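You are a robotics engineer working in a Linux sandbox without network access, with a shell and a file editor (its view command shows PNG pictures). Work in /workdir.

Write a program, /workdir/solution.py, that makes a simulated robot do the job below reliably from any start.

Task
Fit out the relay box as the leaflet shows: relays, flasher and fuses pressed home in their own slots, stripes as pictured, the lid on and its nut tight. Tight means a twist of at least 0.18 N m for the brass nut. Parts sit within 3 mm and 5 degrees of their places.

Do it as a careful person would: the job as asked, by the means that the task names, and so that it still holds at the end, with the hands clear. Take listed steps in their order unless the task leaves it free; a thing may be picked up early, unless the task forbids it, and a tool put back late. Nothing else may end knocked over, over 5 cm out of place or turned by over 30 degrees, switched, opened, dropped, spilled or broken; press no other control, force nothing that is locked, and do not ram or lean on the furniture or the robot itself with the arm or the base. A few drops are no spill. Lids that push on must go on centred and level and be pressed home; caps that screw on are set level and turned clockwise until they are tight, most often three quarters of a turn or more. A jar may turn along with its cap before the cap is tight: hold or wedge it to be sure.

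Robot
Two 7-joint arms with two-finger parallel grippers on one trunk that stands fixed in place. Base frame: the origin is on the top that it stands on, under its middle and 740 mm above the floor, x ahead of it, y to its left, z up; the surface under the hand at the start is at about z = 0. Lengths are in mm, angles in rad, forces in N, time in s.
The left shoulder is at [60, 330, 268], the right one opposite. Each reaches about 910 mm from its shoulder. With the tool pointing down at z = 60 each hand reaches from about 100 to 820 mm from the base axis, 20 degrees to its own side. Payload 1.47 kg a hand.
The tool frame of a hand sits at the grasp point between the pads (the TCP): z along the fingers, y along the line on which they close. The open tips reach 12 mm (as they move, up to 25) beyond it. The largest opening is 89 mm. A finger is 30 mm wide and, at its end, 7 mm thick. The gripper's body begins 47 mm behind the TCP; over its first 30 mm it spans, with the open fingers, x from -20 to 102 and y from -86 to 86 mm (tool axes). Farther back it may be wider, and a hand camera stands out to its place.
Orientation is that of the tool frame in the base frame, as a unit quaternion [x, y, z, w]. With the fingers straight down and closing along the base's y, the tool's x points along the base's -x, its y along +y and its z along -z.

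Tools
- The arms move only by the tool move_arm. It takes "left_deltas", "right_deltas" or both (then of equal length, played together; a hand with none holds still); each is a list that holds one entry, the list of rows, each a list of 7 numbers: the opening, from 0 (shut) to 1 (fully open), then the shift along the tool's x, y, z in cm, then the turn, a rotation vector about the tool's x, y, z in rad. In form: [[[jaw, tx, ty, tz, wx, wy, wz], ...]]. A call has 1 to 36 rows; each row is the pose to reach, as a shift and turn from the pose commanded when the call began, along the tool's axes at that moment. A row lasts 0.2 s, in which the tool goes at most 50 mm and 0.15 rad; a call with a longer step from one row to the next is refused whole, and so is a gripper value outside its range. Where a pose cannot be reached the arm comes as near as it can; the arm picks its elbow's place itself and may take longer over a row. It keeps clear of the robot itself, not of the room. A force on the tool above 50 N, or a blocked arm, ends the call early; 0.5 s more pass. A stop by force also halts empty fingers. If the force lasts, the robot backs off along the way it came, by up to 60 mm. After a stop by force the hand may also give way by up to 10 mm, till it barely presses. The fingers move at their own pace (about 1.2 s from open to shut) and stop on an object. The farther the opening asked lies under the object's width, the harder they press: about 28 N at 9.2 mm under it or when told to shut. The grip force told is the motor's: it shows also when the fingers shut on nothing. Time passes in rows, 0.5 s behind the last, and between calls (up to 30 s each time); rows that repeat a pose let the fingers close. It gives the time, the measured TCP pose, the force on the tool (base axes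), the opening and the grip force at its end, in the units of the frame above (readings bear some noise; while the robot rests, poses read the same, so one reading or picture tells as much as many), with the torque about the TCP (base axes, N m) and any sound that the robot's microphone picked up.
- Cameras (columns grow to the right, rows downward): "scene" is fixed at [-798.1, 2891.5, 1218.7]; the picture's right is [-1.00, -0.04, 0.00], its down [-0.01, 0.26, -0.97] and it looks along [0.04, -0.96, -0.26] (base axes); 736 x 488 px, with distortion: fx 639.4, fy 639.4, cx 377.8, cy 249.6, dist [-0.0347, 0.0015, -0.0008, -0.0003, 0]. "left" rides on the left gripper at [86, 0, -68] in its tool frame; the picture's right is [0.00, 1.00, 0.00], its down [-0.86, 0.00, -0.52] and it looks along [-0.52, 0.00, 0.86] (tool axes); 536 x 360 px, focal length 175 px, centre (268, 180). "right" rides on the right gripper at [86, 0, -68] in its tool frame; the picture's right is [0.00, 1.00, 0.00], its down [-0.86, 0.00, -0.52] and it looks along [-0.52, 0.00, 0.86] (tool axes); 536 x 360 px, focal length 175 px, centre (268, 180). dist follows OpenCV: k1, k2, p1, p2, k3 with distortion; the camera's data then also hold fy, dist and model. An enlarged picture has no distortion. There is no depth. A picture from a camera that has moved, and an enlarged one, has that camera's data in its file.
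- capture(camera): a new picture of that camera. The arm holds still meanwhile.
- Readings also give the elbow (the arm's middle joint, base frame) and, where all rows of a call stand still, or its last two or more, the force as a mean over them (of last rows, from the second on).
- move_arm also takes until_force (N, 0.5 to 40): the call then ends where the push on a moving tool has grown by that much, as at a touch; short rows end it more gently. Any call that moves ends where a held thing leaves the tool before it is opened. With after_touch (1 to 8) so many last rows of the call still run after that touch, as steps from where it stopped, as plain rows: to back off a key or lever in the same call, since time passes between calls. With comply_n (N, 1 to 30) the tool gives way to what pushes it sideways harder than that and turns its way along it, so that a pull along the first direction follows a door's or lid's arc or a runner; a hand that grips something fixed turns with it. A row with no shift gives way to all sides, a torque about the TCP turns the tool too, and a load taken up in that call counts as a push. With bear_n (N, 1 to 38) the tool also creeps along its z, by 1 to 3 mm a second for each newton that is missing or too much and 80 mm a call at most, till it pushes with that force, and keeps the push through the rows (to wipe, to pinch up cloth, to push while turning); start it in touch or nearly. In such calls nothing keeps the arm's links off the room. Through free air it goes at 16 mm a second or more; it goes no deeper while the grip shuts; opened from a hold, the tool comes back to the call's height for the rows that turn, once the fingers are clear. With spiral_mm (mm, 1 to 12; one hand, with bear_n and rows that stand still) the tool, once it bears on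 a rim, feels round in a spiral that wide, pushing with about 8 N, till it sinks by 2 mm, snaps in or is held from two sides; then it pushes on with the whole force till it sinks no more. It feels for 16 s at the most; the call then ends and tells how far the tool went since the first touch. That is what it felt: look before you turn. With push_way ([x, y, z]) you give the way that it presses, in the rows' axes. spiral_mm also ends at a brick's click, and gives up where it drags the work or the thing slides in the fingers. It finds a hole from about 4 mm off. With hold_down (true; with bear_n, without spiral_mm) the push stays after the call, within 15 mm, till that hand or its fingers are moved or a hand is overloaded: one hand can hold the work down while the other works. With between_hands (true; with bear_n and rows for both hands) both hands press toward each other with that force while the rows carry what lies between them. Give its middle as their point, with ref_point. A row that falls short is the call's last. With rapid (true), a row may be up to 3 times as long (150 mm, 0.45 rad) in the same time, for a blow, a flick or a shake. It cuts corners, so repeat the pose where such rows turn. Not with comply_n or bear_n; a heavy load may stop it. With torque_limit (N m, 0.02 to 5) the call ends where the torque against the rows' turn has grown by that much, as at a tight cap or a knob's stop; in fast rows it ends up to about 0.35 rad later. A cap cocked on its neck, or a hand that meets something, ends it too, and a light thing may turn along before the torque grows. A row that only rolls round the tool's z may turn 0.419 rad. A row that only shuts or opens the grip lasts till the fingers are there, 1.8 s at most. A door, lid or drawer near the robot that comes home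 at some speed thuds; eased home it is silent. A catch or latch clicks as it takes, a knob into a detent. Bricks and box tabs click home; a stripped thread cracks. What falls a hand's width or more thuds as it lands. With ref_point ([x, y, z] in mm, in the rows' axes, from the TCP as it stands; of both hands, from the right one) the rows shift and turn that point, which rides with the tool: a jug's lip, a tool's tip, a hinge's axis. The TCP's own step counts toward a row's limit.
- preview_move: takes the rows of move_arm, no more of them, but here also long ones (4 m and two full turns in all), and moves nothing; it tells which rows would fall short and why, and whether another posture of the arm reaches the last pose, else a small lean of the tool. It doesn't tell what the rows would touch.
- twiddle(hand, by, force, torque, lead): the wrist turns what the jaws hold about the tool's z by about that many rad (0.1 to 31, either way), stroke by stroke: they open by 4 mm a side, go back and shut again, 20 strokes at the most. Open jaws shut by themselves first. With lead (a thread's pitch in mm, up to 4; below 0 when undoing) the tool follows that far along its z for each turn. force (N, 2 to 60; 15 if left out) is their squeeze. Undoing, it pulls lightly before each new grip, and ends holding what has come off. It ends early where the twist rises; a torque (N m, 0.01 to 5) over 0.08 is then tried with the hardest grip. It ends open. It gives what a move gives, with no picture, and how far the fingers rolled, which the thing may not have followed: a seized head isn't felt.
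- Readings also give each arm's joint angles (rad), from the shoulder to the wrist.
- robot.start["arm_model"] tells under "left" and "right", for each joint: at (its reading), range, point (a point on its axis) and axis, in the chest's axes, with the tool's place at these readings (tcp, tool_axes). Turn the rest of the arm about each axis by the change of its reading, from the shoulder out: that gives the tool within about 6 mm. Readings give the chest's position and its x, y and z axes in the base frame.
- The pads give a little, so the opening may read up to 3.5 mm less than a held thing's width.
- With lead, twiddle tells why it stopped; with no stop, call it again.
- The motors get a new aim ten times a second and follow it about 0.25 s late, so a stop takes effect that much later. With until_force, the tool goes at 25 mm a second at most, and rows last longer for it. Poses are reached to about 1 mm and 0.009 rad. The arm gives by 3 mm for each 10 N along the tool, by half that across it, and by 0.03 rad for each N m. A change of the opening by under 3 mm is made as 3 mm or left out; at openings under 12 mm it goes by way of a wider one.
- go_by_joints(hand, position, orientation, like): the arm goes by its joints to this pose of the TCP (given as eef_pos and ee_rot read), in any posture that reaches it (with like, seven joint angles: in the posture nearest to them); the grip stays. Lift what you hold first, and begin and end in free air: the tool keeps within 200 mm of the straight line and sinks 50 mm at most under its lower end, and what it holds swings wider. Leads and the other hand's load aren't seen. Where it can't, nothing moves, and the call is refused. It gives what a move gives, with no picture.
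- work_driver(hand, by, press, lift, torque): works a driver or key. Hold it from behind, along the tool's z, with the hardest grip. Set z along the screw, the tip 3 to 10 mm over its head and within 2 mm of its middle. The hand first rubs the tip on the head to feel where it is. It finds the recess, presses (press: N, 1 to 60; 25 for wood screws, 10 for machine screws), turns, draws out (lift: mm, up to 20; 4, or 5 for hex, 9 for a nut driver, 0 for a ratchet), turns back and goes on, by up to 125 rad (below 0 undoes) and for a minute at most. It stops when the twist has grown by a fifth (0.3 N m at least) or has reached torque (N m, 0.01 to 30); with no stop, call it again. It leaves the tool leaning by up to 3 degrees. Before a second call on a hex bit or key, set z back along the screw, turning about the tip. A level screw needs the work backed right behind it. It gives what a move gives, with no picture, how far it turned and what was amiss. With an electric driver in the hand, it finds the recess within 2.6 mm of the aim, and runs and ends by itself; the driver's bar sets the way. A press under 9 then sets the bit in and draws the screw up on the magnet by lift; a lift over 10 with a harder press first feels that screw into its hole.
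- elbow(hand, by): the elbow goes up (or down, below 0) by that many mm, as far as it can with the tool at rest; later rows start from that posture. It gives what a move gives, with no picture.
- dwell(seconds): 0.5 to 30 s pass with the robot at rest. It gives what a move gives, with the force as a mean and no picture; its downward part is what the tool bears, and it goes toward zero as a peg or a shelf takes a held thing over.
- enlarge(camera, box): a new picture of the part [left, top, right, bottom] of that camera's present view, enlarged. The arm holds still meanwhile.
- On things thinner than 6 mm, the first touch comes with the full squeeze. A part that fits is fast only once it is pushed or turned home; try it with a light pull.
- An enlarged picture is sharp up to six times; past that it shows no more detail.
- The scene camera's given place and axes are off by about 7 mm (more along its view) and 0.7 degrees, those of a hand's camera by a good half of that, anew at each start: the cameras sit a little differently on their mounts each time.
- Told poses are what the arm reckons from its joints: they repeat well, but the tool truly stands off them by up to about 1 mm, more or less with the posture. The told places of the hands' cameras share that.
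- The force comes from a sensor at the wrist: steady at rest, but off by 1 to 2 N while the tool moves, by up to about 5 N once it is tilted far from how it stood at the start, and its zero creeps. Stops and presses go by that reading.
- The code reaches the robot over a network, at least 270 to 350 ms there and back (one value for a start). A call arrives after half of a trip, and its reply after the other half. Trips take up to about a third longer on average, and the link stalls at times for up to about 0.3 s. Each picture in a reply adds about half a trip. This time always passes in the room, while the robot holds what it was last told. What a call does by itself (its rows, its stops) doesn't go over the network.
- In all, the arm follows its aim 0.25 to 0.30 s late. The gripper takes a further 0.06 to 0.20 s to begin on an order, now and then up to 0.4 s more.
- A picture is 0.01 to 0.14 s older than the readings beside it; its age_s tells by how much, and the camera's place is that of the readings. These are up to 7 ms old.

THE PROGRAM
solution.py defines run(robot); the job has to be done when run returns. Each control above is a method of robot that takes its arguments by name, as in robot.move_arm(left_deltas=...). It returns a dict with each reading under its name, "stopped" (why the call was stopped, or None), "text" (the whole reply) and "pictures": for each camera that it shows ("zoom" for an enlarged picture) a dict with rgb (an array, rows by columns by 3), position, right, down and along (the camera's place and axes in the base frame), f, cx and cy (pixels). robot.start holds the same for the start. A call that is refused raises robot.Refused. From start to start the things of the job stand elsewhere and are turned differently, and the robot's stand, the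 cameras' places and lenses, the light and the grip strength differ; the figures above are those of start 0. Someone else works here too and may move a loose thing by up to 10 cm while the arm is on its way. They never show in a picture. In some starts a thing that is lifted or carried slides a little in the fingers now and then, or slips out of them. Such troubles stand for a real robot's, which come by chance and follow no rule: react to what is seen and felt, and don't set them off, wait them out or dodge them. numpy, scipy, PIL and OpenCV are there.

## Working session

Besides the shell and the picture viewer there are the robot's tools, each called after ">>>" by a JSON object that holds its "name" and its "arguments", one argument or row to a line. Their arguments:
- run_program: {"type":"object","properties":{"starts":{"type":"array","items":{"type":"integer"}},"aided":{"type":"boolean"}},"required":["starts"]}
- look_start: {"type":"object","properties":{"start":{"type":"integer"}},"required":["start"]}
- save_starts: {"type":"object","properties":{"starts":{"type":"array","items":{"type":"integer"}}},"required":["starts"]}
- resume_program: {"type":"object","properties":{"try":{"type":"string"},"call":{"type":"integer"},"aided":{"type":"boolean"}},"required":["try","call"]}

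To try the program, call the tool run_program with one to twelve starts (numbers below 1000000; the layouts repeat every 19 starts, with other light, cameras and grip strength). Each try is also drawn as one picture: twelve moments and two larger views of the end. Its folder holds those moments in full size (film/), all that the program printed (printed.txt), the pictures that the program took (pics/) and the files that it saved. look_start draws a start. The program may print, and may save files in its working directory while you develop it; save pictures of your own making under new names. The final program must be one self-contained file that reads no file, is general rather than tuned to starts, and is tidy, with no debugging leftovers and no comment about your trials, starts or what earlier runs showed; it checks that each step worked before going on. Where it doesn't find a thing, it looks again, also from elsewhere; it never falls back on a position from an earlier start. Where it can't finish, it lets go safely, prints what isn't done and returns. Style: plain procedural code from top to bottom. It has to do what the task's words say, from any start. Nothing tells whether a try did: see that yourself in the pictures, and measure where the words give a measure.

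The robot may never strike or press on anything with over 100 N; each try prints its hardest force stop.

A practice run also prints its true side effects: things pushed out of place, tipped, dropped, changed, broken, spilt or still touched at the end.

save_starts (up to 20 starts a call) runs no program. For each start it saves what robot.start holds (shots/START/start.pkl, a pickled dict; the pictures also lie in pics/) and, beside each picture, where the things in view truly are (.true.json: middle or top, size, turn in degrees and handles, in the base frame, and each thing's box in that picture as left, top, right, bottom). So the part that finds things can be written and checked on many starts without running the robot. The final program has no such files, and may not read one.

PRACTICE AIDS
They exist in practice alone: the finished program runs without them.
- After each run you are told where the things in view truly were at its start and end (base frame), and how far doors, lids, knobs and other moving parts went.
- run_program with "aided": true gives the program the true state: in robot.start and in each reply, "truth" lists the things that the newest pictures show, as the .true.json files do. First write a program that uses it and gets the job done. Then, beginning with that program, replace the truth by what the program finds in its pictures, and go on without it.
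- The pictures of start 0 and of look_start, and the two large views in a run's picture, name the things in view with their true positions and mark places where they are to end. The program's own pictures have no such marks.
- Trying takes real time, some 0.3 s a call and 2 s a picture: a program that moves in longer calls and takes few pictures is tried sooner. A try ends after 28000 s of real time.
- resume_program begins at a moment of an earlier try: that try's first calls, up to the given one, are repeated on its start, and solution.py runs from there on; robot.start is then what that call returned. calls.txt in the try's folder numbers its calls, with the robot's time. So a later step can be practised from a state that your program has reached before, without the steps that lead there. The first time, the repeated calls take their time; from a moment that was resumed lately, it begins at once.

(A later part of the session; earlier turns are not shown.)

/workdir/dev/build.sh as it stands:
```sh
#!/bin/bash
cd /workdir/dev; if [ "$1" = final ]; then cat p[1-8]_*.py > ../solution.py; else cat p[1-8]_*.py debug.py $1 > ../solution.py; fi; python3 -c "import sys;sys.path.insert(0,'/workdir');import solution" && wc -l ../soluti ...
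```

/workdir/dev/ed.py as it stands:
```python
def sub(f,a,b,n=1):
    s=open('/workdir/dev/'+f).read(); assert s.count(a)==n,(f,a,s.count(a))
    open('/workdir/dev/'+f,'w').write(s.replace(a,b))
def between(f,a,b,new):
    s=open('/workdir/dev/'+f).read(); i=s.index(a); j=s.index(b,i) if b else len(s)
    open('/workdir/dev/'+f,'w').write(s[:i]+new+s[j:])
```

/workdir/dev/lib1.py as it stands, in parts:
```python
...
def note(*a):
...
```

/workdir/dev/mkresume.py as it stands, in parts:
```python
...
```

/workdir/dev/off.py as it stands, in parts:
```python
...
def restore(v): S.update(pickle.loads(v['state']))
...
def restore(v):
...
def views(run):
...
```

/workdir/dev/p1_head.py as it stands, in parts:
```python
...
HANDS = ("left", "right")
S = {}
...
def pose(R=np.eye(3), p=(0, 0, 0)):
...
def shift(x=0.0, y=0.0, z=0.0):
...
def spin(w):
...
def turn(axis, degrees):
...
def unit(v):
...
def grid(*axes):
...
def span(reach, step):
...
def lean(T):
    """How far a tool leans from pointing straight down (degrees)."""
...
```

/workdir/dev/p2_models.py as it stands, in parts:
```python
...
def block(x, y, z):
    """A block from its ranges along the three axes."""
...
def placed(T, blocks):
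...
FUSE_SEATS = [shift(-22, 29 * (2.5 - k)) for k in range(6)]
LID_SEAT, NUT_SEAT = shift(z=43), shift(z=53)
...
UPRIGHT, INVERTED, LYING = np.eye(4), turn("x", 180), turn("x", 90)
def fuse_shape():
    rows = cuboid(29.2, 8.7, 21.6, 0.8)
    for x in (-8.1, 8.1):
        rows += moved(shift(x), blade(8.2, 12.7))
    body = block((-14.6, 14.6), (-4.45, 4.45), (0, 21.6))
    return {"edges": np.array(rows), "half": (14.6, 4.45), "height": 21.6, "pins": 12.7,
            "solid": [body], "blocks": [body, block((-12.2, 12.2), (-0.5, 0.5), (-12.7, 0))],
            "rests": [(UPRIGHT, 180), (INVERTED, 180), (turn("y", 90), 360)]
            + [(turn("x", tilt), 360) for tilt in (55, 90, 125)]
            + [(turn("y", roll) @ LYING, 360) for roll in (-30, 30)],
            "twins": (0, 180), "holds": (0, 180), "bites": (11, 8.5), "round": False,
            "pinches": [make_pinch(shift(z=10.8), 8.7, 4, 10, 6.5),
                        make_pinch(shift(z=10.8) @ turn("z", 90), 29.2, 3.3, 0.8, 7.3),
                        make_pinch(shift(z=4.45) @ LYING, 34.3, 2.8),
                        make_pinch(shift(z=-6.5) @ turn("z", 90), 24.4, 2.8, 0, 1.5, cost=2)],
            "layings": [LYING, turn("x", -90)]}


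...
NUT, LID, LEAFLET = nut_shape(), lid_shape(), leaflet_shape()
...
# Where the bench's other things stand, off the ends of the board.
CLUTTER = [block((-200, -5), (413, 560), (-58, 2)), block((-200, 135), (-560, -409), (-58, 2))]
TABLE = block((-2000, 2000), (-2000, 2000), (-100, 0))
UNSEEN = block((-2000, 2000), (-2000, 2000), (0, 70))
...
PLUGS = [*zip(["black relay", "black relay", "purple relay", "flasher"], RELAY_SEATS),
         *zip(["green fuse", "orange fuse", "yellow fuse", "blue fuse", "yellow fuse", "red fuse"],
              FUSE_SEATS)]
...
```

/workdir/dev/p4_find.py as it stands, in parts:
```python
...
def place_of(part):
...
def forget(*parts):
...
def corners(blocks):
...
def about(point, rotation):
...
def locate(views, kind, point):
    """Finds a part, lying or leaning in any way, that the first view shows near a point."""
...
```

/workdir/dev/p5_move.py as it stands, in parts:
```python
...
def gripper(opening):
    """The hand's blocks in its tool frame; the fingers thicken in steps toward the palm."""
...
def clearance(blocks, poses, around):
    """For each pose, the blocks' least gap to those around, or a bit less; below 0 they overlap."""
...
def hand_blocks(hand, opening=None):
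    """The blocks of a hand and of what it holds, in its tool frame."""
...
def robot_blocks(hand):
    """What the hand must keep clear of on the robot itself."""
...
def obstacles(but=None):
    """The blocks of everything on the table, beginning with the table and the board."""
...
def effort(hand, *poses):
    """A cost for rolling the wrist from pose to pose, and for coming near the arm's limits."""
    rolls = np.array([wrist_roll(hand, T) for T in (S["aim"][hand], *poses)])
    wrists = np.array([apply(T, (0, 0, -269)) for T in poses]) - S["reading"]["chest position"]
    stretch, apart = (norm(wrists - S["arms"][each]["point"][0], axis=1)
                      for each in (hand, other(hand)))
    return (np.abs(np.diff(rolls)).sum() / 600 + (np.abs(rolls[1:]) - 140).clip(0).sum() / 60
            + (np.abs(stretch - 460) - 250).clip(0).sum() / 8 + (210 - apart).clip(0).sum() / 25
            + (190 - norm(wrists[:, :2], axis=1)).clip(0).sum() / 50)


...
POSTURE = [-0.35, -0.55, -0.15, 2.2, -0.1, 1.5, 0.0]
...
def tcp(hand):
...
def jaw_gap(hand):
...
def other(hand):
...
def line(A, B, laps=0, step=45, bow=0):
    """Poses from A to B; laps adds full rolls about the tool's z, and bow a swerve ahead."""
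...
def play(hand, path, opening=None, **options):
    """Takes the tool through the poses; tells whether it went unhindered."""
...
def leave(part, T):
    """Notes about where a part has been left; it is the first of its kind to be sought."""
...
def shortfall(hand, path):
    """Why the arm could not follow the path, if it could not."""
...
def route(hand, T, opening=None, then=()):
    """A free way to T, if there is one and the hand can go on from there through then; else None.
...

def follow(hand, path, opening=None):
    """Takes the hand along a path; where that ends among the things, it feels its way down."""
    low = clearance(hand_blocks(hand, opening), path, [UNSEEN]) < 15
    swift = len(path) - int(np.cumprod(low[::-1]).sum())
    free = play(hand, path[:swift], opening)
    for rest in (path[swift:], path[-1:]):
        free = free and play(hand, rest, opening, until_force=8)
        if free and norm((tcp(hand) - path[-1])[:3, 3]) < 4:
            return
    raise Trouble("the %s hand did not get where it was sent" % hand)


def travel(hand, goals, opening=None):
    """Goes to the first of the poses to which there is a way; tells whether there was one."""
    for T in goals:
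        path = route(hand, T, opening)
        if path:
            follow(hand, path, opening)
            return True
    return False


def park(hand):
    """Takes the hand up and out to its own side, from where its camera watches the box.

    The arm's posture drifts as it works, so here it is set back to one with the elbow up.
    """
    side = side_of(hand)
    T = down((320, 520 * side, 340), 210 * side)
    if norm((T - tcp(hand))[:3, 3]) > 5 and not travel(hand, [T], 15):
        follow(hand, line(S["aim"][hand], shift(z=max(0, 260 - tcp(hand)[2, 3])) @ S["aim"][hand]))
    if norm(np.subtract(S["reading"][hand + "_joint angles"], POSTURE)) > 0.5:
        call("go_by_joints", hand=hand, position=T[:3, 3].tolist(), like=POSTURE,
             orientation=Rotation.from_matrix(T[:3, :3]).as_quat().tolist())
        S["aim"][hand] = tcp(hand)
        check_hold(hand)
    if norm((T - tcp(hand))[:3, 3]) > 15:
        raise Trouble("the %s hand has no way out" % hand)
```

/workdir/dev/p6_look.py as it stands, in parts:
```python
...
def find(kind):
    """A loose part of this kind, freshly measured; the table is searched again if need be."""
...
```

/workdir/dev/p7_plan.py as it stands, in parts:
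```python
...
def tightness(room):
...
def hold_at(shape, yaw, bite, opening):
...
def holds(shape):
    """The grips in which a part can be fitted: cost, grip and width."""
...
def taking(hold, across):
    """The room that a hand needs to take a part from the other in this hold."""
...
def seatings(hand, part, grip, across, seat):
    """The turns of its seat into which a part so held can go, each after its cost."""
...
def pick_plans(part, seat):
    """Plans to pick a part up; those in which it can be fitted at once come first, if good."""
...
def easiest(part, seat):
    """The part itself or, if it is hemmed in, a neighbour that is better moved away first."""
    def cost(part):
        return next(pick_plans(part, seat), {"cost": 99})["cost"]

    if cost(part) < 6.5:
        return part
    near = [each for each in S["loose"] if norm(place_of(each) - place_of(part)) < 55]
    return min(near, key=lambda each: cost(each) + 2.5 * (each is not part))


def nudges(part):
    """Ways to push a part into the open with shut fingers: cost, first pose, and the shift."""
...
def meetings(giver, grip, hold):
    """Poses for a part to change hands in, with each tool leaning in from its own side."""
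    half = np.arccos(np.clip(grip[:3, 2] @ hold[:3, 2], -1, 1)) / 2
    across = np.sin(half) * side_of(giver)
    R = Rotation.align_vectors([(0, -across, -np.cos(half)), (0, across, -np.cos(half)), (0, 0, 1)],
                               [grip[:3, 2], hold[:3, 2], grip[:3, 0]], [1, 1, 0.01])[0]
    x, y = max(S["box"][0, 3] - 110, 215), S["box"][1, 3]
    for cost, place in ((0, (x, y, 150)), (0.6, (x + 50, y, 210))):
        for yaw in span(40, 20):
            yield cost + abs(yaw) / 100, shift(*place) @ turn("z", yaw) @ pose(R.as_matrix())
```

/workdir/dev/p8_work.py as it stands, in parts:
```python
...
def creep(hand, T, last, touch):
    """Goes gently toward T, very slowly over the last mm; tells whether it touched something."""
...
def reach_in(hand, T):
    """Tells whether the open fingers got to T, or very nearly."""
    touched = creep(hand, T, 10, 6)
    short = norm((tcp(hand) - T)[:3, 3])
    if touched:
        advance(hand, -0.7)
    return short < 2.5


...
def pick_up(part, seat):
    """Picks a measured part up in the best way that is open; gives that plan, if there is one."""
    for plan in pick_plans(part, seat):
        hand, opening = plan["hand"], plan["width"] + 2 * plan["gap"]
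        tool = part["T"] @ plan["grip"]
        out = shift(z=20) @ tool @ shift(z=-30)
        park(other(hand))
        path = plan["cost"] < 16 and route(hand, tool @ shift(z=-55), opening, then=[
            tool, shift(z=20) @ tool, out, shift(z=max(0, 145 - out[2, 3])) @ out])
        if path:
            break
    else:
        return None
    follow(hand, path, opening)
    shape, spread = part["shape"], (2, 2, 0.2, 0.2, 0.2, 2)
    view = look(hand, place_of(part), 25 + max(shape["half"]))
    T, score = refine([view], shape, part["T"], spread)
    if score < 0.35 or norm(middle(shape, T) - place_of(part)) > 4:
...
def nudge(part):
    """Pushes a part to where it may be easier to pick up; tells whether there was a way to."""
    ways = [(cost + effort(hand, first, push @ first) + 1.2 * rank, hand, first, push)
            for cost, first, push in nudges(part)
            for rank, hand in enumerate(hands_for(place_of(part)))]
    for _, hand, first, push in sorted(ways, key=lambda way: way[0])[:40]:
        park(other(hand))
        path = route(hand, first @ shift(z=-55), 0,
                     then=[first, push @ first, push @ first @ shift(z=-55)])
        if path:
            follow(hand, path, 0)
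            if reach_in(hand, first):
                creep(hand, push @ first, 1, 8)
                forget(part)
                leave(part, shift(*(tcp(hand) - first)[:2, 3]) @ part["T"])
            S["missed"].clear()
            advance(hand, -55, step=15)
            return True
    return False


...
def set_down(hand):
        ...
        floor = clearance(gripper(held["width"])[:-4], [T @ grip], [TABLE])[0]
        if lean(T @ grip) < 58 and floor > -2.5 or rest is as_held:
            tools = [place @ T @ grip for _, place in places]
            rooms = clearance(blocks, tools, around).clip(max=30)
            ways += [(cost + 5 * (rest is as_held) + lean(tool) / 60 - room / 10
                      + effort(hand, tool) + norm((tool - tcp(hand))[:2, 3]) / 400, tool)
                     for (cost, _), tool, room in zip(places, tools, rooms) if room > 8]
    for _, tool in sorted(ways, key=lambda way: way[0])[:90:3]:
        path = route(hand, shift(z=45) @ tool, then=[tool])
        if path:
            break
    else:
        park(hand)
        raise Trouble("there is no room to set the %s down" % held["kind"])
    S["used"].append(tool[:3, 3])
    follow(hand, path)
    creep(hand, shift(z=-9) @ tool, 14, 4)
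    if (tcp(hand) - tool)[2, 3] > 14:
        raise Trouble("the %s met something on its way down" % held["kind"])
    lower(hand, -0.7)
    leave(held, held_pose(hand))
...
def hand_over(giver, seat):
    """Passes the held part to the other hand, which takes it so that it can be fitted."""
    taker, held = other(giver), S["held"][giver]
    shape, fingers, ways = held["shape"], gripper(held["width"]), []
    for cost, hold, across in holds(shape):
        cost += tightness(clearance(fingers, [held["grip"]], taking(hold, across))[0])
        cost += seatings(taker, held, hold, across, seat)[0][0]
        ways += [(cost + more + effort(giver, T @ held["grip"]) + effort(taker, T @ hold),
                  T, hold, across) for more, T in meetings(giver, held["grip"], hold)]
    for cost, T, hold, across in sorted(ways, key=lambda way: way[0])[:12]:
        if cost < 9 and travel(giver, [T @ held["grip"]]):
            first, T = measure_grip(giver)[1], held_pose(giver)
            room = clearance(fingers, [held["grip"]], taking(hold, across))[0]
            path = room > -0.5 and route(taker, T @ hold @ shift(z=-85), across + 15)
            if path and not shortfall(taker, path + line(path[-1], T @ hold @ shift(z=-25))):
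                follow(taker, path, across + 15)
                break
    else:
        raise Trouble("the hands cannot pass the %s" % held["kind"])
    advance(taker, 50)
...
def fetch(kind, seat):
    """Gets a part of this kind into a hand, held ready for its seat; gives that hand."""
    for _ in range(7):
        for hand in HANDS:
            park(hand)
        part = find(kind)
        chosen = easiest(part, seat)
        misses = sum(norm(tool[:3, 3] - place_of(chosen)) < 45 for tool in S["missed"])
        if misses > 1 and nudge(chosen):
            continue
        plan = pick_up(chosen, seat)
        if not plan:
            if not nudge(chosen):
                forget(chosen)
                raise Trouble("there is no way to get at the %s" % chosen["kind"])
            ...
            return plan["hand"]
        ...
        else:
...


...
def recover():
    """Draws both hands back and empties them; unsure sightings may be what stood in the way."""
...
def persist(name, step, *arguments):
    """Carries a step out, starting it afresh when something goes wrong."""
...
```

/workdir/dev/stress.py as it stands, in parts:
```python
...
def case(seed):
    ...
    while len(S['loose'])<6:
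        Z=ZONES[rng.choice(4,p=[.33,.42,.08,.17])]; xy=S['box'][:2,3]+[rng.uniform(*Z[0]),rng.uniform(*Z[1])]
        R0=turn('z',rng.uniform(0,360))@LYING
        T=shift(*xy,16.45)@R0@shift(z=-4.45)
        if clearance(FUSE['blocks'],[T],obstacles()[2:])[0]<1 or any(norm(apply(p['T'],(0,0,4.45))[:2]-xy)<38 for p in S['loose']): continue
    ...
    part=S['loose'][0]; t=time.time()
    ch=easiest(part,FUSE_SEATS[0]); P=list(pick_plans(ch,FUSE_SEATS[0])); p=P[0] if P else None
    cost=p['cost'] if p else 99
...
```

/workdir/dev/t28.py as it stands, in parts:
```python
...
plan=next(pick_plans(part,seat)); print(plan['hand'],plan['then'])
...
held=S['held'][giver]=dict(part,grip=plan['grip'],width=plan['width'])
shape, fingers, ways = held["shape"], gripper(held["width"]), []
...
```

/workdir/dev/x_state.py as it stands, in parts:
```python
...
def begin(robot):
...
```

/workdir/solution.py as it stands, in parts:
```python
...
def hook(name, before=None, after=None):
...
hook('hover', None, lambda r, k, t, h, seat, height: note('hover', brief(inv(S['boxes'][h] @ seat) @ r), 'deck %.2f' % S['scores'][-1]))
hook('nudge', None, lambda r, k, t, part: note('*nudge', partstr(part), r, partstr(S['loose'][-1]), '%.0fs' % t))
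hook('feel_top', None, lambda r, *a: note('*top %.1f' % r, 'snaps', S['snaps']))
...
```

```bash
cd /workdir && python3 - <<'EOF'
exec(open('/workdir/dev/ed.py').read())
sub('p2_models.py','''CLUTTER = [block((-200, -5), (413, 560), (-58, 2)), block((-200, 135), (-560, -409), (-58, 2))]
''','''CLUTTER = [*placed(shift(-45, 475) @ turn("z", -84), [block((-57, 57), (-27, 27), (-58, 0))]),
           *placed(shift(-145, 470) @ turn("z", -102), [block((-48, 48), (-21, 21), (-58, -9))]),
           block((-200, 135), (-560, -409), (-58, 2))]
''')
sub('p2_models.py','24.4, 2.8, 0, 1.5, cost=2)','24.4, 2.8, 0, 1.5, cost=1.3)')
sub('p5_move.py','''    stretch, apart = (norm(wrists - S["arms"][each]["point"][0], axis=1)
                      for each in (hand, other(hand)))
''','''    # A wrist that is lower than the shoulders has to rise past them.
    stretch, apart = (norm((wrists - S["arms"][each]["point"][0]).clip((-999, -999, 0)), axis=1)
                      for each in (hand, other(hand)))
''')
sub('p5_move.py','(210 - apart).clip(0).sum() / 25','(250 - apart).clip(0).sum() / 30')
sub('p5_move.py','''def follow(hand, path, opening=None):''','''def way_out(T, back):
    """The poses by which a hand leaves T: back along its own axis, and then up."""
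    out = T @ shift(z=-back)
    return [out, shift(z=max(30, 145 - out[2, 3])) @ out]


def follow(hand, path, opening=None):''')
sub('p5_move.py','''def travel(hand, goals, opening=None):
    """Goes to the first of the poses to which there is a way; tells whether there was one."""
    for T in goals:
        path = route(hand, T, opening)
        if path:
            follow(hand, path, opening)
            return True
    return False
''','''def travel(hand, goals, opening=None, then=()):
    """Goes to the first of the poses to which there is a way; tells whether there was one."""
    for T in goals:
        path = route(hand, T, opening, then)
        if path:
            follow(hand, path, opening)
            return True
    return False


def work_free(hand):
    """Makes a short move toward an easier pose, higher and more upright, if the arm can."""
    A, blocks, around = S["aim"][hand], hand_blocks(hand), obstacles()
    righting = unit(np.cross(A[:3, 2], (0, 0, -1))) * np.radians(min(25, lean(A)))
    goals = [shift(*step) @ about(A[:3, 3], pose(spin(righting * share))) @ A for share in (0, 1)
             for step in grid((-35, 0, 60), span(45, 45), (0, 45)) if share or step.any()]
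    around += robot_blocks(hand)
    room = min(8, clearance(blocks, [A], around)[0] - 1)
    for T in sorted(goals, key=lambda T: effort(hand, T) + lean(T) / 40 - min(T[2, 3], 300) / 60):
        path = line(A, T, step=12)
        if clearance(blocks, path, around).min() > room and not shortfall(hand, path):
            return play(hand, path, until_force=8)
    return False
''')
sub('p5_move.py','''    if norm((T - tcp(hand))[:3, 3]) > 5 and not travel(hand, [T], 15):
        follow(hand, line(S["aim"][hand], shift(z=max(0, 260 - tcp(hand)[2, 3])) @ S["aim"][hand]))
    if norm(np.subtract(S["reading"][hand + "_joint angles"], POSTURE)) > 0.5:
''','''    for _ in range(7):
        if norm((T - tcp(hand))[:3, 3]) < 5 or travel(hand, [T], 15) or not work_free(hand):
            break
    drift = norm(np.subtract(S["reading"][hand + "_joint angles"], POSTURE))
    if drift > 0.5 and corners(placed(tcp(hand), hand_blocks(hand)))[:, 2].min() > 160:
''')
sub('p7_plan.py','''    for cost, place in ((0, (x, y, 150)), (0.6, (x + 50, y, 210))):
''','''    for cost, place in ((0, (x, y, 150)), (0.6, (x + 50, y, 210)), (1.2, (x + 100, y, 240))):
''')
sub('p8_work.py','creep(hand, T, 10, 6)','creep(hand, T, 19, 6)')
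sub('p8_work.py','''        out = shift(z=20) @ tool @ shift(z=-30)
        park(other(hand))
        path = plan["cost"] < 16 and route(hand, tool @ shift(z=-55), opening, then=[
            tool, shift(z=20) @ tool, out, shift(z=max(0, 145 - out[2, 3])) @ out])
''','''        onward = [tool, shift(z=20) @ tool, *way_out(shift(z=20) @ tool, 30)]
        park(other(hand))
        path = plan["cost"] < 16 and route(hand, tool @ shift(z=-55), opening, onward)
''')
sub('p8_work.py','''        path = route(hand, first @ shift(z=-55), 0,
                     then=[first, push @ first, push @ first @ shift(z=-55)])
''','''        onward = [first, push @ first, *way_out(push @ first, 55)]
        path = route(hand, first @ shift(z=-55), 0, onward)
''')
sub('p8_work.py','''        path = route(hand, shift(z=45) @ tool, then=[tool])
        if path:
            break
    else:
        park(hand)''','''        path = route(hand, shift(z=45) @ tool, then=[tool, *way_out(tool, 50)])
        if path:
            break
    else:
        park(hand)''')
sub('p8_work.py','''        ways += [(cost + more + effort(giver, T @ held["grip"]) + effort(taker, T @ hold),
                  T, hold, across) for more, T in meetings(giver, held["grip"], hold)]
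    for cost, T, hold, across in sorted(ways, key=lambda way: way[0])[:12]:
        if cost < 9 and travel(giver, [T @ held["grip"]]):
''','''        for more, T in meetings(giver, held["grip"], hold):
            more += sum(effort(hand, T @ grip @ shift(z=-85))
                        for hand, grip in ((giver, held["grip"]), (taker, hold)))
            ways.append((cost + more, T @ held["grip"], hold, across))
    for cost, tool, hold, across in sorted(ways, key=lambda way: way[0])[:15]:
        if cost < 9 and travel(giver, [tool], then=way_out(tool, 85)):
''')
EOF
cat dev/t28.py; sed -n 1,40p dev/mock.py | head -60
```

```text
exec(open('/workdir/dev/off.py').read())
def toolstr(T): return '%s l%.0f c%.0f' % (np.round(T[:3, 3], 1), lean(T), np.degrees(np.arctan2(-T[1, 0], -T[0, 0])))
V=views('023_start36'); restore(V[63]); S['missed']=[]
part=[p for p in S['loose'] if p['kind']=='green fuse'][-1]; seat=FUSE_SEATS[0]
plan=next(pick_plans(part,seat)); print(plan['hand'],plan['then'])
giver=plan['hand']; taker=other(giver); forget(part)
held=S['held'][giver]=dict(part,grip=plan['grip'],width=plan['width'])
shape, fingers, ways = held["shape"], gripper(held["width"]), []
for cost, hold, across in holds(shape):
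    a= tightness(clearance(fingers, [held["grip"]], taking(hold, across))[0])
    b= seatings(taker, shape, hold, across, seat)[0][0]
    print(cost,a,b)
    ways += [(cost +a+b+ more + effort(giver, T @ held["grip"]) + effort(taker, T @ hold), effort(giver, T @ held["grip"]) , effort(taker, T @ hold),T, hold, across) for more, T in meetings(giver, held["grip"], hold)]
for cost,e1,e2,T,hold,across in sorted(ways,key=lambda w:w[0])[:14]:
    G=T@held['grip']; blocks=hand_blocks(giver)
    print('%.1f %.1f %.1f'%(cost,e1,e2),toolstr(G),toolstr(T@hold),clearance(blocks,[G],obstacles()),clearance(blocks,[G],robot_blocks(giver)),clearance(blocks,[G],obstacles()+[UNSEEN]))
print([partstr(p) for p in S['loose']])
tool=S['box']@seat@hold; ob=obstacles(); g=gripper(across+5)
C=np.array([[clearance([b],[tool],[o])[0] for o in ob] for b in g]); k=np.argsort(C.ravel())[:3]
print([(*map(int,np.unravel_index(i,C.shape)),round(float(C.ravel()[i]),1),ob[np.unravel_index(i,C.shape)[1]][0][:3,3]) for i in k])
import sys,traceback;sys.path.insert(0,'/workdir/dev')
exec(open('/workdir/dev/off.py').read())
from lay import truth
exec(open('/workdir/dev/kin2.py').read())
def tool(T): return '%s lean%.0f cam%.0f' % (np.round(T[:3, 3]), lean(T), np.degrees(np.arctan2(-T[1, 0], -T[0, 0])))
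class Mock:
    class Refused(Exception): pass
    def __init__(s,n):
        s.start=pickle.load(open(f'/workdir/shots/{n}/start.pkl','rb')); s.r=dict(s.start); s.n=0; s.rows=0
    def move_arm(s,left_deltas=None,right_deltas=None,**o):
        h='left' if left_deltas else 'right'; rows=(left_deltas or right_deltas)[0]; s.n+=1; s.rows+=len(rows)
        assert 1<=len(rows)<=36
        A=tcp(h); q=np.array(s.r[h+'_joint angles'],float); prev=A
        for r in rows:
            T=A@small(np.r_[np.array(r[1:4])*10,r[4:]]); D=inv(prev)@T; prev=T
            assert norm(D[:3,3])<50.01 and norm(rotvec(D))<.1501,(D,)
            for _ in range(6):
                F,P,ax=arm_pose(h,q); miss=np.r_[(T-F)[:3,3]/300,cv2.Rodrigues(T[:3,:3]@F[:3,:3].T)[0].ravel()]
                J=np.vstack([np.cross(ax,F[:3,3]-P).T/300,ax.T]); Ji=J.T@inv(J@J.T+1e-3*np.eye(6)); q+=Ji@miss+(np.eye(7)-Ji@J)@(-.1*q*[0,0,1,0,1,0,0])
        s.r=dict(s.r); s.r.update({h+'_eef_pos':T[:3,3],h+'_ee_rot':Rotation.from_matrix(T[:3,:3]).as_quat(),h+'_joint angles':q,h+'_grip_width':max(rows[-1][0]*88.9,s.w.get(h,0) if rows[-1][0]==0 else 0),'text':'','stopped':None})
        return s.r
    def preview_move(s,**a): s.n+=1; return {'every row is in reach':'','text':''}
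    def twiddle(s,**a): return dict(s.r,stopped='torque asked for')
def world(n):
    T=truth(n); b=[t for t in T if t['name']=='relay box'][0]['centre']; parts=[]; k=0; rng=np.random.default_rng(n)
    F=[t for t in json.load(open(f'/workdir/shots/{n}/pics/000_left.true.json'))['things'] if t['name']=='blade fuse']
    F+=[t for t in T if t['name']=='blade fuse' and all(t['centre']!=f['centre'] for f in F)]
    for t,(kind,_) in zip(F,PLUGS[4:]):
        parts.append((kind,shift(*t['centre'][:2],t['centre'][2]-.55)@turn('z',t['yaw'])@turn('y',t['tilt'])@turn('z',90)@shift(z=-4.45)))
    for t in T:
        c=t['centre']; kind={'lamp relay':'black relay','horn relay':'purple relay','flasher can':'flasher'}.get(t['name'])
        if kind: parts.append((kind,shift(*c[:2],30)@turn('z',t['yaw']+90)))
        if t['name']=='clear lid': parts.append(('lid',shift(*c[:2],64)@turn('z',t['yaw']+90)))
        if t['name']=='brass nut': parts.append(('nut',shift(*c)@turn('z',t['yaw'])@turn('y',t['tilt'])@shift(z=-7.5)))
    return shift(*b[:2],58),[dict(kind=k,shape=KINDS[k][0],T=T,merit=1,views=[]) for k,T in parts]
import json
def begin(robot):
    S.update(robot=robot, reading=robot.start, arms=robot.start["arm_model"], aim={h:tcp(h) for h in ()}, opening={}, held={h:None for h in HANDS}, hints=[], fitted=[], missed=[], used=[], snaps=0)
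    for h in HANDS: S['aim'][h],S['opening'][h]=tcp(h),width(h)
    S['box'],S['loose']=world(N); S['boxes']={h:S['box'] for h in HANDS}; S['leaflet']=S['box']@shift(125,0,-58); robot.w={}
```

```bash
cd /workdir && cat > dev/t36.py <<'EOF'
exec(open('/workdir/dev/off.py').read())
def toolstr(T): return '%s l%.0f c%.0f' % (np.round(T[:3, 3]), lean(T), np.degrees(np.arctan2(-T[1, 0], -T[0, 0])))
for run,pic,giver in (('026_start41',162,'right'),('026_start44',None,None),('026_start51',None,None)):
  V=views(run)
  for k in ([pic] if pic else [i-3 for i,v in enumerate(V) if v['name']=='hand_over'][:2]):
    restore(V[k]); giver=[h for h in HANDS if S['held'][h]][0]; taker=other(giver); held=S['held'][giver]
    seat=dict(PLUGS+[('nut',NUT_SEAT)])[held['kind']]
    shape, fingers, ways = held["shape"], gripper(held["width"]), []
    for cost, hold, across in holds(shape):
        cost += tightness(clearance(fingers, [held["grip"]], taking(hold, across))[0])
        cost += seatings(taker, held, hold, across, seat)[0][0]
        for more, T in meetings(giver, held["grip"], hold):
            more += sum(effort(hand, T @ grip @ shift(z=-85)) for hand, grip in ((giver, held["grip"]), (taker, hold)))
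            ways.append((cost + more, T @ held["grip"], T@hold, across))
    print(run,k,held['kind'],giver,S['box'][:2,3],'was',toolstr(tcp(giver)))
    for c,a,b,_ in sorted(ways,key=lambda w:w[0])[:15:4]: print('  %.1f'%c,toolstr(a),toolstr(b),clearance(hand_blocks(giver),[a],obstacles()),clearance(gripper(40),[b],obstacles()))
V=views('026_start51'); restore(V[105]); S['missed']=[]; forget(*[p for p in S['loose'] if p['kind']=='blue fuse'])
part=locate([V[104],V[105]],'blue fuse',np.array([251,358,4.])); S['loose'].append(part)
for p in list(pick_plans(part,FUSE_SEATS[3]))[:4]: print('%.1f'%p['cost'],p['hand'][0],p['then'],p['width'],p['gap'],toolstr(part['T']@p['grip']))
print(len(list(nudges(part))))
EOF
python3 dev/t36.py
sed -e 's/^ZONES=.*/ZONES=[((-180,120),(372,440)),((-76,-25),(222,372)),((100,128),(200,400)),((-215,-168),(-90,330))]/; s/p=\[.33,.42,.08,.17\]/p=[.55,.1,.15,.2]/; s/T=shift(\*xy,16.45)@R0@shift(z=-4.45)/T=shift(*xy,16.45)@R0@shift(z=-4.45)\n        if off_pedestals(np.r_[xy,0])<85: continue/' dev/stress.py > dev/stress2.py; time python3 dev/stress2.py 0 120 | cut -c1-190 | head -40
```

```text
026_start41 162 nut right [346.84  50.73] was [237.  29. 137.] l90 c-180
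  2.0 [287.  29. 198.] l90 c86 [287.  83. 210.] l90 c180 [17.36] [31.25]
  2.0 [287.  29. 198.] l90 c86 [287.  83. 210.] l90 c-180 [17.36] [31.25]
  2.2 [287.  29. 198.] l90 c86 [287.  83. 210.] l90 c0 [17.36] [31.25]
  2.3 [287.  29. 198.] l90 c86 [287.  80. 210.] l90 c180 [17.36] [30.6]
026_start44 60 green fuse left [297.75 -49.  ] was [207. -31. 161.] l45 c110
  0.9 [215. -29. 161.] l45 c90 [215. -75. 177.] l45 c-180 [40.17] [63.9]
  1.5 [215. -29. 161.] l45 c90 [215. -74. 175.] l45 c0 [40.17] [62.35]
  1.8 [272. -30. 221.] l45 c70 [256. -74. 237.] l45 c160 [65.09] [82.99]
  2.0 [278. -34. 221.] l45 c50 [248. -69. 237.] l45 c-40 [60.95] [86.93]
026_start44 76 orange fuse right [297.75 -49.  ] was [222. -69. 160.] l45 c-70
  0.7 [215. -70. 160.] l45 c-90 [215. -24. 175.] l45 c180 [39.74] [61.53]
  1.1 [222. -68. 160.] l45 c-70 [207. -26. 175.] l45 c20 [30.67] [70.92]
  1.3 [265. -70. 220.] l45 c-90 [265. -24. 235.] l45 c180 [66.66] [76.2]
  1.5 [272. -68. 220.] l45 c-70 [257. -26. 235.] l45 c-160 [64.4] [80.59]
026_start51 60 green fuse left [345.99 -48.98] was [236. -29. 159.] l45 c90
  0.5 [235. -28. 159.] l45 c90 [236. -74. 175.] l45 c180 [62.81] [83.8]
  1.1 [285. -28. 219.] l45 c90 [286. -74. 235.] l45 c180 [72.74] [86.17]
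  1.3 [285. -28. 219.] l45 c90 [286. -75. 237.] l45 c180 [72.74] [88.26]
  1.5 [293. -30. 219.] l45 c70 [278. -72. 235.] l45 c-20 [68.44] [93.76]
026_start51 73 orange fuse left [345.99 -48.98] was [234. -29. 159.] l45 c-91
  1.0 [237. -30. 160.] l45 c-90 [236. -76. 176.] l45 c180 [61.9] [84.88]
  1.5 [287. -30. 220.] l45 c-90 [286. -76. 236.] l45 c180 [72.83] [87.89]
  1.8 [287. -30. 220.] l45 c-90 [286. -74. 235.] l45 c180 [72.83] [85.81]
  2.0 [299. -34. 220.] l45 c-130 [269. -69. 236.] l45 c140 [66.39] [102.29]
4.0 l lay 34.3 4.5 [265. 360.  26.] l0 c-144
4.2 l lay 34.3 4.5 [265. 360.  26.] l0 c36
7.7 r lay 34.3 4.5 [265. 360.  26.] l0 c-144
7.9 r lay 34.3 4.5 [265. 360.  26.] l0 c36
4
(array([25, 41, 30,  6,  4,  2,  1,  4,  2,  5]), array([   0,    3,    4,    5,    6,    7,    8,   10,   12,   16, 1000]))
10 box[347.  50.] rel[-30. 383.  11.] z[-0.91  0.42  0.  ]  nudges 132
110 box[347.  50.] rel[-106.  428.    4.] z[ 0.42 -0.91  0.  ]  nudges 16
28 box[347.  50.] rel[-168.  392.    4.] z[-0.7  -0.71  0.  ]  21.0 r lay w29 g1.5 [182. 444.  29.] l15 c-135 [(0, 10, 0.1)] nudges 40
107 box[297.   0.] rel[-171.  380.   12.] z[-0.96  0.27  0.  ]  16.7 l lay w34 g4.5 [137. 396.  28.] l19 c-106 [(0, 10, 3.3)] nudges 243
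63 box[297.   0.] rel[-117.  386.   10.] z[ 0.72  0.69 -0.06]  16.2 r lay w29 g2.5 [166. 385.  33.] l45 c-117 [(2, 10, 3.1)] nudges 20
117 box[297.  50.] rel[-30. 394.   4.] z[-0.95  0.32  0.  ]  14.9 l lay w34 g1.5 [273. 440.  26.] l15 c-109 [(0, 9, 0.0)] nudges 16
94 box[297. -50.] rel[-83. 393.   8.] z[-0.39  0.9  -0.19]  13.0 l lay w29 g1.5 [219. 338.  32.] l19 c111 [(0, 9, 0.1)] nudges 6
25 box[347. -50.] rel[-180.  382.   11.] z[-0.06 -0.94  0.35]  11.0 l lay w29 g4.5 [163. 322.  34.] l40 c-82 [(7, 2, 16.7)] nudges 312
83 box[347. -50.] rel[-80. 386.  11.] z[-0.65 -0.71  0.27]  10.4 r lay w29 g4.5 [255. 330.  35.] l45 c-116 [(8, 10, 7.1)] nudges 20
12 box[347. -50.] rel[-78. 389.   8.] z[-0.87  0.45 -0.21]  10.3 r lay w34 g4.5 [267. 334.  32.] l43 c-107 [(4, 26, 7.6)] nudges 6
74 box[297.  50.] rel[116. 301.   4.] z[ 0.02 -1.    0.  ]  10.1 l lay w34 g4.5 [412. 357.  29.] l30 c-179 [(2, 25, -0.7)] nudges 2
5 box[347.  50.] rel[-162.  401.    4.] z[0.54 0.84 0.  ]  9.5 l lay w29 g2.5 [183. 448.  26.] l0 c-123 [(0, 10, 3.8)] nudges 38
82 box[347.  50.] rel[-192.  304.    4.] z[ 0.99 -0.16  0.  ]  7.9 l lay w29 g4.5 [167. 352.  28.] l45 c-9 [(10, 2, 7.4)] nudges 93
real	1m7.479s
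user	2m2.471s
sys	0m0.270s
```

```bash
cd /workdir && python3 - <<'EOF'
exec(open('/workdir/dev/ed.py').read())
sub('p7_plan.py','''    """The part itself or, if it is hemmed in, a neighbour that is better moved away first."""
    def cost(part):
        return next(pick_plans(part, seat), {"cost": 99})["cost"]

    if cost(part) < 6.5:
        return part
    near = [each for each in S["loose"] if norm(place_of(each) - place_of(part)) < 55]
    return min(near, key=lambda each: cost(each) + 2.5 * (each is not part))
''','''    """The part or, if it is hemmed in, a neighbour better moved away first; and its pick's cost."""
    def costed(part):
        return part, next(pick_plans(part, seat), {"cost": 99})["cost"]

    choices = [costed(part)]
    if choices[0][1] > 6.5:
        choices += [costed(each) for each in S["loose"]
                    if each is not part and norm(place_of(each) - place_of(part)) < 55]
    return min(choices, key=lambda choice: choice[1] + 2.5 * (choice[0] is not part))
''')
sub('p8_work.py','''    for _ in range(7):
        for hand in HANDS:
            park(hand)
        part = find(kind)
        chosen = easiest(part, seat)
''','''    for attempt in range(8):
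        for hand in HANDS:
            park(hand)
        part = find(kind)
        chosen, cost = easiest(part, seat)
''')
sub('p8_work.py','''        if misses > 1 and nudge(chosen):''','''        if (misses > 1 or cost > 9 and attempt < 2) and nudge(chosen):''')
for f in ('stress.py','stress2.py'): sub(f,'ch=easiest(part,FUSE_SEATS[0]);','ch=easiest(part,FUSE_SEATS[0])[0];')
sub('debug.py',"hook('nudge',","hook('work_free', None, lambda r, k, t, h: note('*work_free', h, r, toolstr(tcp(h))))\nhook('nudge',")
EOF
cat > dev/x8.py <<'EOF'

def _run(robot):
    begin(robot)
    old = [p for p in S['loose'] if p['kind'] == 'orange fuse'][-1]
    forget(old); leave(old, shift(157, 40, 16) @ LYING)
    try:
        park('left'); note('*parked')
        persist("orange", fit_plug, *PLUGS[5])
    except Trouble as e:
        print(e)
EOF
python3 dev/mkresume.py 026_start47 89 && dev/build.sh "x_state.py x8.py"
```

```text
2016 ../solution.py
```

>>> {"name": "resume_program", "arguments": {
  "try": "026_start47",
  "call": 392,
  "aided": true
}}

```text
start 47: the program ran to its end; ended at 778 s after 76 calls; force stops 0; side effects: none; picture: runs/027_start47/film.png
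truly, at the start (base frame, mm): clear lid middle [277.0, -331.0, 43.0], turned -4.0 degrees; blade fuse middle [199.0, -31.0, 17.0], turned 1.0 degrees; blade fuse middle [265.0, 286.0, 17.0], turned 70.0 degrees; blade fuse middle [287.0, 372.0, 17.0], turned 97.0 degrees; blade fuse middle [187.0, 294.0, 35.0], turned -90.0 degrees; blade fuse middle [248.0, 329.0, 17.0], turned -67.0 degrees; blade fuse middle [369.0, 361.0, 17.0], turned 72.0 degrees; lamp relay middle [312.0, 325.0, 38.0], turned -90.0 degrees; lamp relay middle [312.0, 157.0, 38.0], turned 0.0 degrees; horn relay middle [312.0, 269.0, 38.0], turned 180.0 degrees; flasher can middle [312.0, 213.0, 41.0], turned -90.0 degrees; brass nut middle [113.0, 23.0, 13.0], turned -88.0 degrees; wiring leaflet middle [513.0, 4.0, 133.0], turned -91.0 degrees; relay box middle [297.0, 0.0, 69.0], turned -90.0 degrees; wiring board middle [262.0, 0.0, 15.0], turned -90.0 degrees; disc sander plug middle [750.0, 142.0, 200.0], turned 180.0 degrees
truly, at the end (base frame, mm): clear lid middle [277.0, -331.0, 43.0], turned -4.0 degrees; blade fuse middle [276.0, 72.0, 63.0], turned 90.0 degrees; blade fuse middle [276.0, 43.0, 63.0], turned -90.0 degrees; blade fuse middle [287.0, 372.0, 17.0], turned 97.0 degrees; blade fuse middle [187.0, 294.0, 35.0], turned -90.0 degrees; blade fuse middle [248.0, 328.0, 17.0], turned -67.0 degrees; blade fuse middle [369.0, 361.0, 17.0], turned 72.0 degrees; lamp relay middle [326.0, 69.0, 66.0], turned -91.0 degrees; lamp relay middle [326.0, 23.0, 66.0], turned -90.0 degrees; horn relay middle [326.0, -23.0, 66.0], turned -90.0 degrees; flasher can middle [326.0, -69.0, 69.0], turned -89.0 degrees; brass nut middle [113.0, 23.0, 13.0], turned -88.0 degrees; relay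 box middle [297.0, 0.0, 69.0], turned -90.0 degrees; wiring board middle [262.0, 0.0, 15.0], turned -90.0 degrees; wiring leaflet middle [513.0, 4.0, 133.0], turned -91.0 degrees; ignition coil box middle [252.0, 475.0, 28.0], turned -84.0 degrees
```

```bash
cd /workdir; grep -n '\*' runs/027_start47/notes.txt | sed -e 's/  */ /g' | cut -c1-170 | head -12; cat > dev/x8.py <<'EOF'

def _run(robot):
    begin(robot)
    held = S['held']['right']; S['held']['right'] = None; S['opening']['right'] = jaw_gap('right')
    T = tcp('left') @ inv(hold_at(NUT, 0, 12.5, 26.6))
    S['held']['left'] = dict(held, grip=inv(T) @ tcp('left'), width=26.6); S['opening']['left'] = 0
    try:
        try:
            park('right'); note('*parked')
        except Trouble as e:
            print(e)
        recover()
        persist("nut", fit_nut, "nut", NUT_SEAT)
        persist("clear", clear_hands)
    except Trouble as e:
        print(e)
EOF
python3 dev/mkresume.py 026_start41 165 && dev/build.sh "x_state.py x8.py"
```

```text
9:[672 #9] *work_free left True [217.9 -42.2 121.9] l23 c90
11:[677 #11] *parked
12:[677 #11] *STEP orange
22:[684 #16] *examine orange fuse [157. 29. 16.] -> orange fuse [158. 47. 16.] z[0. 1. 0.] m0.83 6.8s
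31:[708 #25] *picked orange fuse l pass cost 2.9 w29 gap4.5 [157.8 28.5 37.6] l0 c90
80:[766 #66] *inserted snaps 1
91:[778 #76] *top 0.6 snaps 1
92:[778 #76] *END 168 MB cpu 12
2022 ../solution.py
```

>>> {"name": "resume_program", "arguments": {
  "try": "026_start41",
  "call": 863,
  "aided": true
}}

```text
start 41: the program ran to its end; ended at 1560 s after 218 calls; force stops 1, the hardest at 50 N; side effects: rb nut is still touched; picture: runs/028_start41/film.png
truly, at the start (base frame, mm): clear lid middle [358.0, -231.0, 43.0], turned 64.0 degrees; blade fuse middle [296.0, 296.0, 17.0], turned 59.0 degrees; blade fuse middle [428.0, 343.0, 17.0], turned -70.0 degrees; blade fuse middle [292.0, 358.0, 17.0], turned 88.0 degrees; blade fuse middle [420.0, 277.0, 17.0], turned -26.0 degrees; blade fuse middle [247.0, 160.0, 17.0], turned -131.0 degrees; blade fuse middle [237.0, 236.0, 35.0], turned -90.0 degrees; lamp relay middle [362.0, 375.0, 38.0], turned -90.0 degrees; lamp relay middle [362.0, 207.0, 38.0], turned 0.0 degrees; horn relay middle [362.0, 319.0, 38.0], turned -180.0 degrees; flasher can middle [362.0, 263.0, 41.0], turned -90.0 degrees; brass nut middle [167.0, -32.0, 12.0], turned 24.0 degrees; relay box middle [347.0, 50.0, 69.0], turned -90.0 degrees; wiring board middle [312.0, 50.0, 15.0], turned -90.0 degrees; wiring leaflet middle [567.0, 152.0, 133.0], turned -89.0 degrees
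truly, at the end (base frame, mm): clear lid middle [349.0, 51.0, 80.0], turned 90.0 degrees; blade fuse middle [326.0, 123.0, 63.0], turned 90.0 degrees; blade fuse middle [326.0, 65.0, 63.0], turned 90.0 degrees; blade fuse middle [326.0, 36.0, 63.0], turned 90.0 degrees; blade fuse middle [326.0, 7.0, 63.0], turned 90.0 degrees; blade fuse middle [326.0, -22.0, 63.0], turned -90.0 degrees; lamp relay middle [377.0, 119.0, 66.0], turned -90.0 degrees; lamp relay middle [377.0, 73.0, 66.0], turned -90.0 degrees; horn relay middle [377.0, 27.0, 66.0], turned -90.0 degrees; flasher can middle [377.0, -19.0, 69.0], turned -90.0 degrees; brass nut middle [321.0, 519.0, 313.0], turned -114.0 degrees; ignition coil box middle [302.0, 525.0, 28.0], turned -84.0 degrees; red tape gun middle [315.0, -425.0, 29.0], turned 0.0 degrees; brake cylinder middle [202.0, 520.0, 23.0], turned -102.0 degrees
there is no room to set the nut down
```

```bash
cd /workdir; grep -v preview runs/028_start41/notes.txt | sed -e 's/  */ /g; s/stops so far.*//' | cut -c1-200 | head -24; grep preview runs/028_start41/notes.txt | sed -e 's/  */ /g; s/row [0-9, ]* (/(/' | cut -c1-210 | awk 'NR>12' | awk 'NR%12==1' | head -18
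```

```text
[1462 #1] pic 0 l _run
[1462 #2] pic 1 r _run
[1472 #14] mv8 r [296.9 -10.5 182.9] l65 c-90 F [0.2, 0.0, 0.4] w 29.9 g 0.1 q 1.4 -0.5 -0.8 2.8 1.7 0.6 -2.5 {'until_force': 8} 
[1472 #14] *work_free right True [296.9 -10.5 182.9] l65 c-90
[1477 #16] mv21 r [ 319.8 -476. 326.4] l6 c161 F [0.3, 0.3, 0.7] w 15.2 g 0.0 q -0.2 -0.6 -0.3 2.3 -0.1 1.5 -0.1 
[1479 #17] mv2 r [ 319.9 -520. 339.9] l0 c150 F [0.4, 0.4, 0.8] w 15.2 g 0.0 q -0.3 -0.6 -0.3 2.2 -0.1 1.5 0.0 
[1479 #17] *parked
[1480 #18] mv4 l [238.7 84. 167.9] l89 c-180 F [1.2, 0.4, 0.4] w 26.8 g 27.6 q -0.1 -0.1 0.1 3.1 1.6 1.6 -0.8 left hand out of reach, approached as far as the arm can: row 3 (row 3: the arm would meet
[1557 #216] mv8 l [298.3 129.3 213. ] l64 c-165 F [1.1, 1.0, 0.1] w 26.8 g 27.9 q -0.2 -0.6 0.2 2.9 1.3 1.4 -0.2 {'until_force': 8} 
[1557 #216] *work_free left True [298.3 129.3 213. ] l64 c-165
[1560 #218] mv10 l [321.8 520. 339.6] l0 c-150 F [0.5, 0.7, 0.1] w 26.8 g 27.1 q -0.6 -0.5 0.0 2.2 0.0 1.5 -0.1 
[1560 #218] *TROUBLE in set_down there is no room to set the nut down
[1560 #218] *END 131 MB cpu 6
[1480 #21] preview l 28 [ 266.4 -159.1 145. ] l0 c180 left hand would fall short: (row 1: the arm would meet the robot's body; short by 36.0 mm and 0.0 rad; another posture of the arm reaches the last pose)
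[1480 #33] preview l 18 [ 266.3 -189.1 145. ] l0 c180 left hand would fall short: (row 1: the arm would meet the robot's body; short by 41.0 mm and 0.0 rad; another posture of the arm reaches the last pose)
[1480 #45] preview l 18 [ 296.3 -189.2 145. ] l0 c120 left hand would fall short: (row 1: the arm would meet the robot's body; short by 36.0 mm and 0.0 rad; another posture of the arm reaches the last pose)
[1480 #57] preview l 22 [ 296.4 -159.2 145. ] l0 c60 left hand would fall short: (row 1: the arm would meet the robot's body; short by 81.0 mm and 0.0 rad; another posture of the arm reaches the last pose)
[1480 #69] preview l 28 [ 326.3 -189.2 145. ] l0 c-120 left hand would fall short: (row 1: the arm would meet the robot's body; short by 36.0 mm and 0.0 rad; another posture of the arm reaches the last pose)
[1480 #81] preview l 30 [ 356.3 -189.3 145. ] l0 c-120 left hand would fall short: (row 1: the arm would meet the robot's body; short by 41.0 mm and 0.0 rad; another posture of the arm reaches the last pose)
[1480 #93] preview l 26 [ 386.3 -189.4 145. ] l0 c-120 left hand would fall short: (row 1: the arm would meet the robot's body; short by 22.0 mm and 0.0 rad; another posture of the arm reaches the last pose)
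[1480 #105] preview l 21 [ 326.3 -189.2 145. ] l0 c60 left hand would fall short: (row 1: the arm would meet the robot's body; short by 72.0 mm and 0.0 rad; another posture of the arm reaches the last pose)
[1480 #117] preview l 25 [ 386.4 -159.4 145. ] l0 c60 left hand would fall short: (row 1: the arm would meet the robot's body; short by 36.0 mm and 0.0 rad; another posture of the arm reaches the last pose)
[1480 #129] preview l 22 [ 356.3 -189.3 145. ] l0 c60 left hand would fall short: (row 1: the arm would meet the robot's body; short by 81.0 mm and 0.0 rad; another posture of the arm reaches the last pose)
[1480 #141] preview l 28 [ 386.2 -219.4 145. ] l0 c-120 left hand would fall short: (row 1: the arm would meet the robot's body; short by 36.0 mm and 0.0 rad; another posture of the arm reaches the last pose)
[1480 #153] preview l 22 [ 386.3 -189.4 145. ] l0 c60 left hand would fall short: (row 1: the arm would meet the robot's body; short by 81.0 mm and 0.0 rad; another posture of the arm reaches the last pose)
[1480 #165] preview l 25 [ 296.3 -189.2 145. ] l0 c-0 left hand would fall short: (row 1: the arm would meet the robot's body; short by 72.0 mm and 0.0 rad; another posture of the arm reaches the last pose)
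[1480 #177] preview l 24 [ 326.3 -189.2 145. ] l0 c-0 left hand would fall short: (row 1: the arm would meet the robot's body; short by 22.0 mm and 0.0 rad; another posture of the arm reaches the last pose)
[1480 #189] preview l 21 [ 386.2 -219.4 145. ] l0 c60 left hand would fall short: (row 1: the arm would meet the robot's body; short by 72.0 mm and 0.0 rad; another posture of the arm reaches the last pose)
[1480 #201] preview l 25 [ 296.2 -219.2 145. ] l0 c-0 left hand would fall short: (row 1: the arm would meet the robot's body; short by 72.0 mm and 0.0 rad; another posture of the arm reaches the last pose)
[1480 #213] preview l 30 [320. 520. 340.] l0 c-150 left hand would fall short: (row 1: the arm would meet the robot's body; short by 41.0 mm and 0.0 rad; another posture of the arm reaches the last pose)
```

```bash
cd /workdir && dev/build.sh
```

```text
1995 ../solution.py
```

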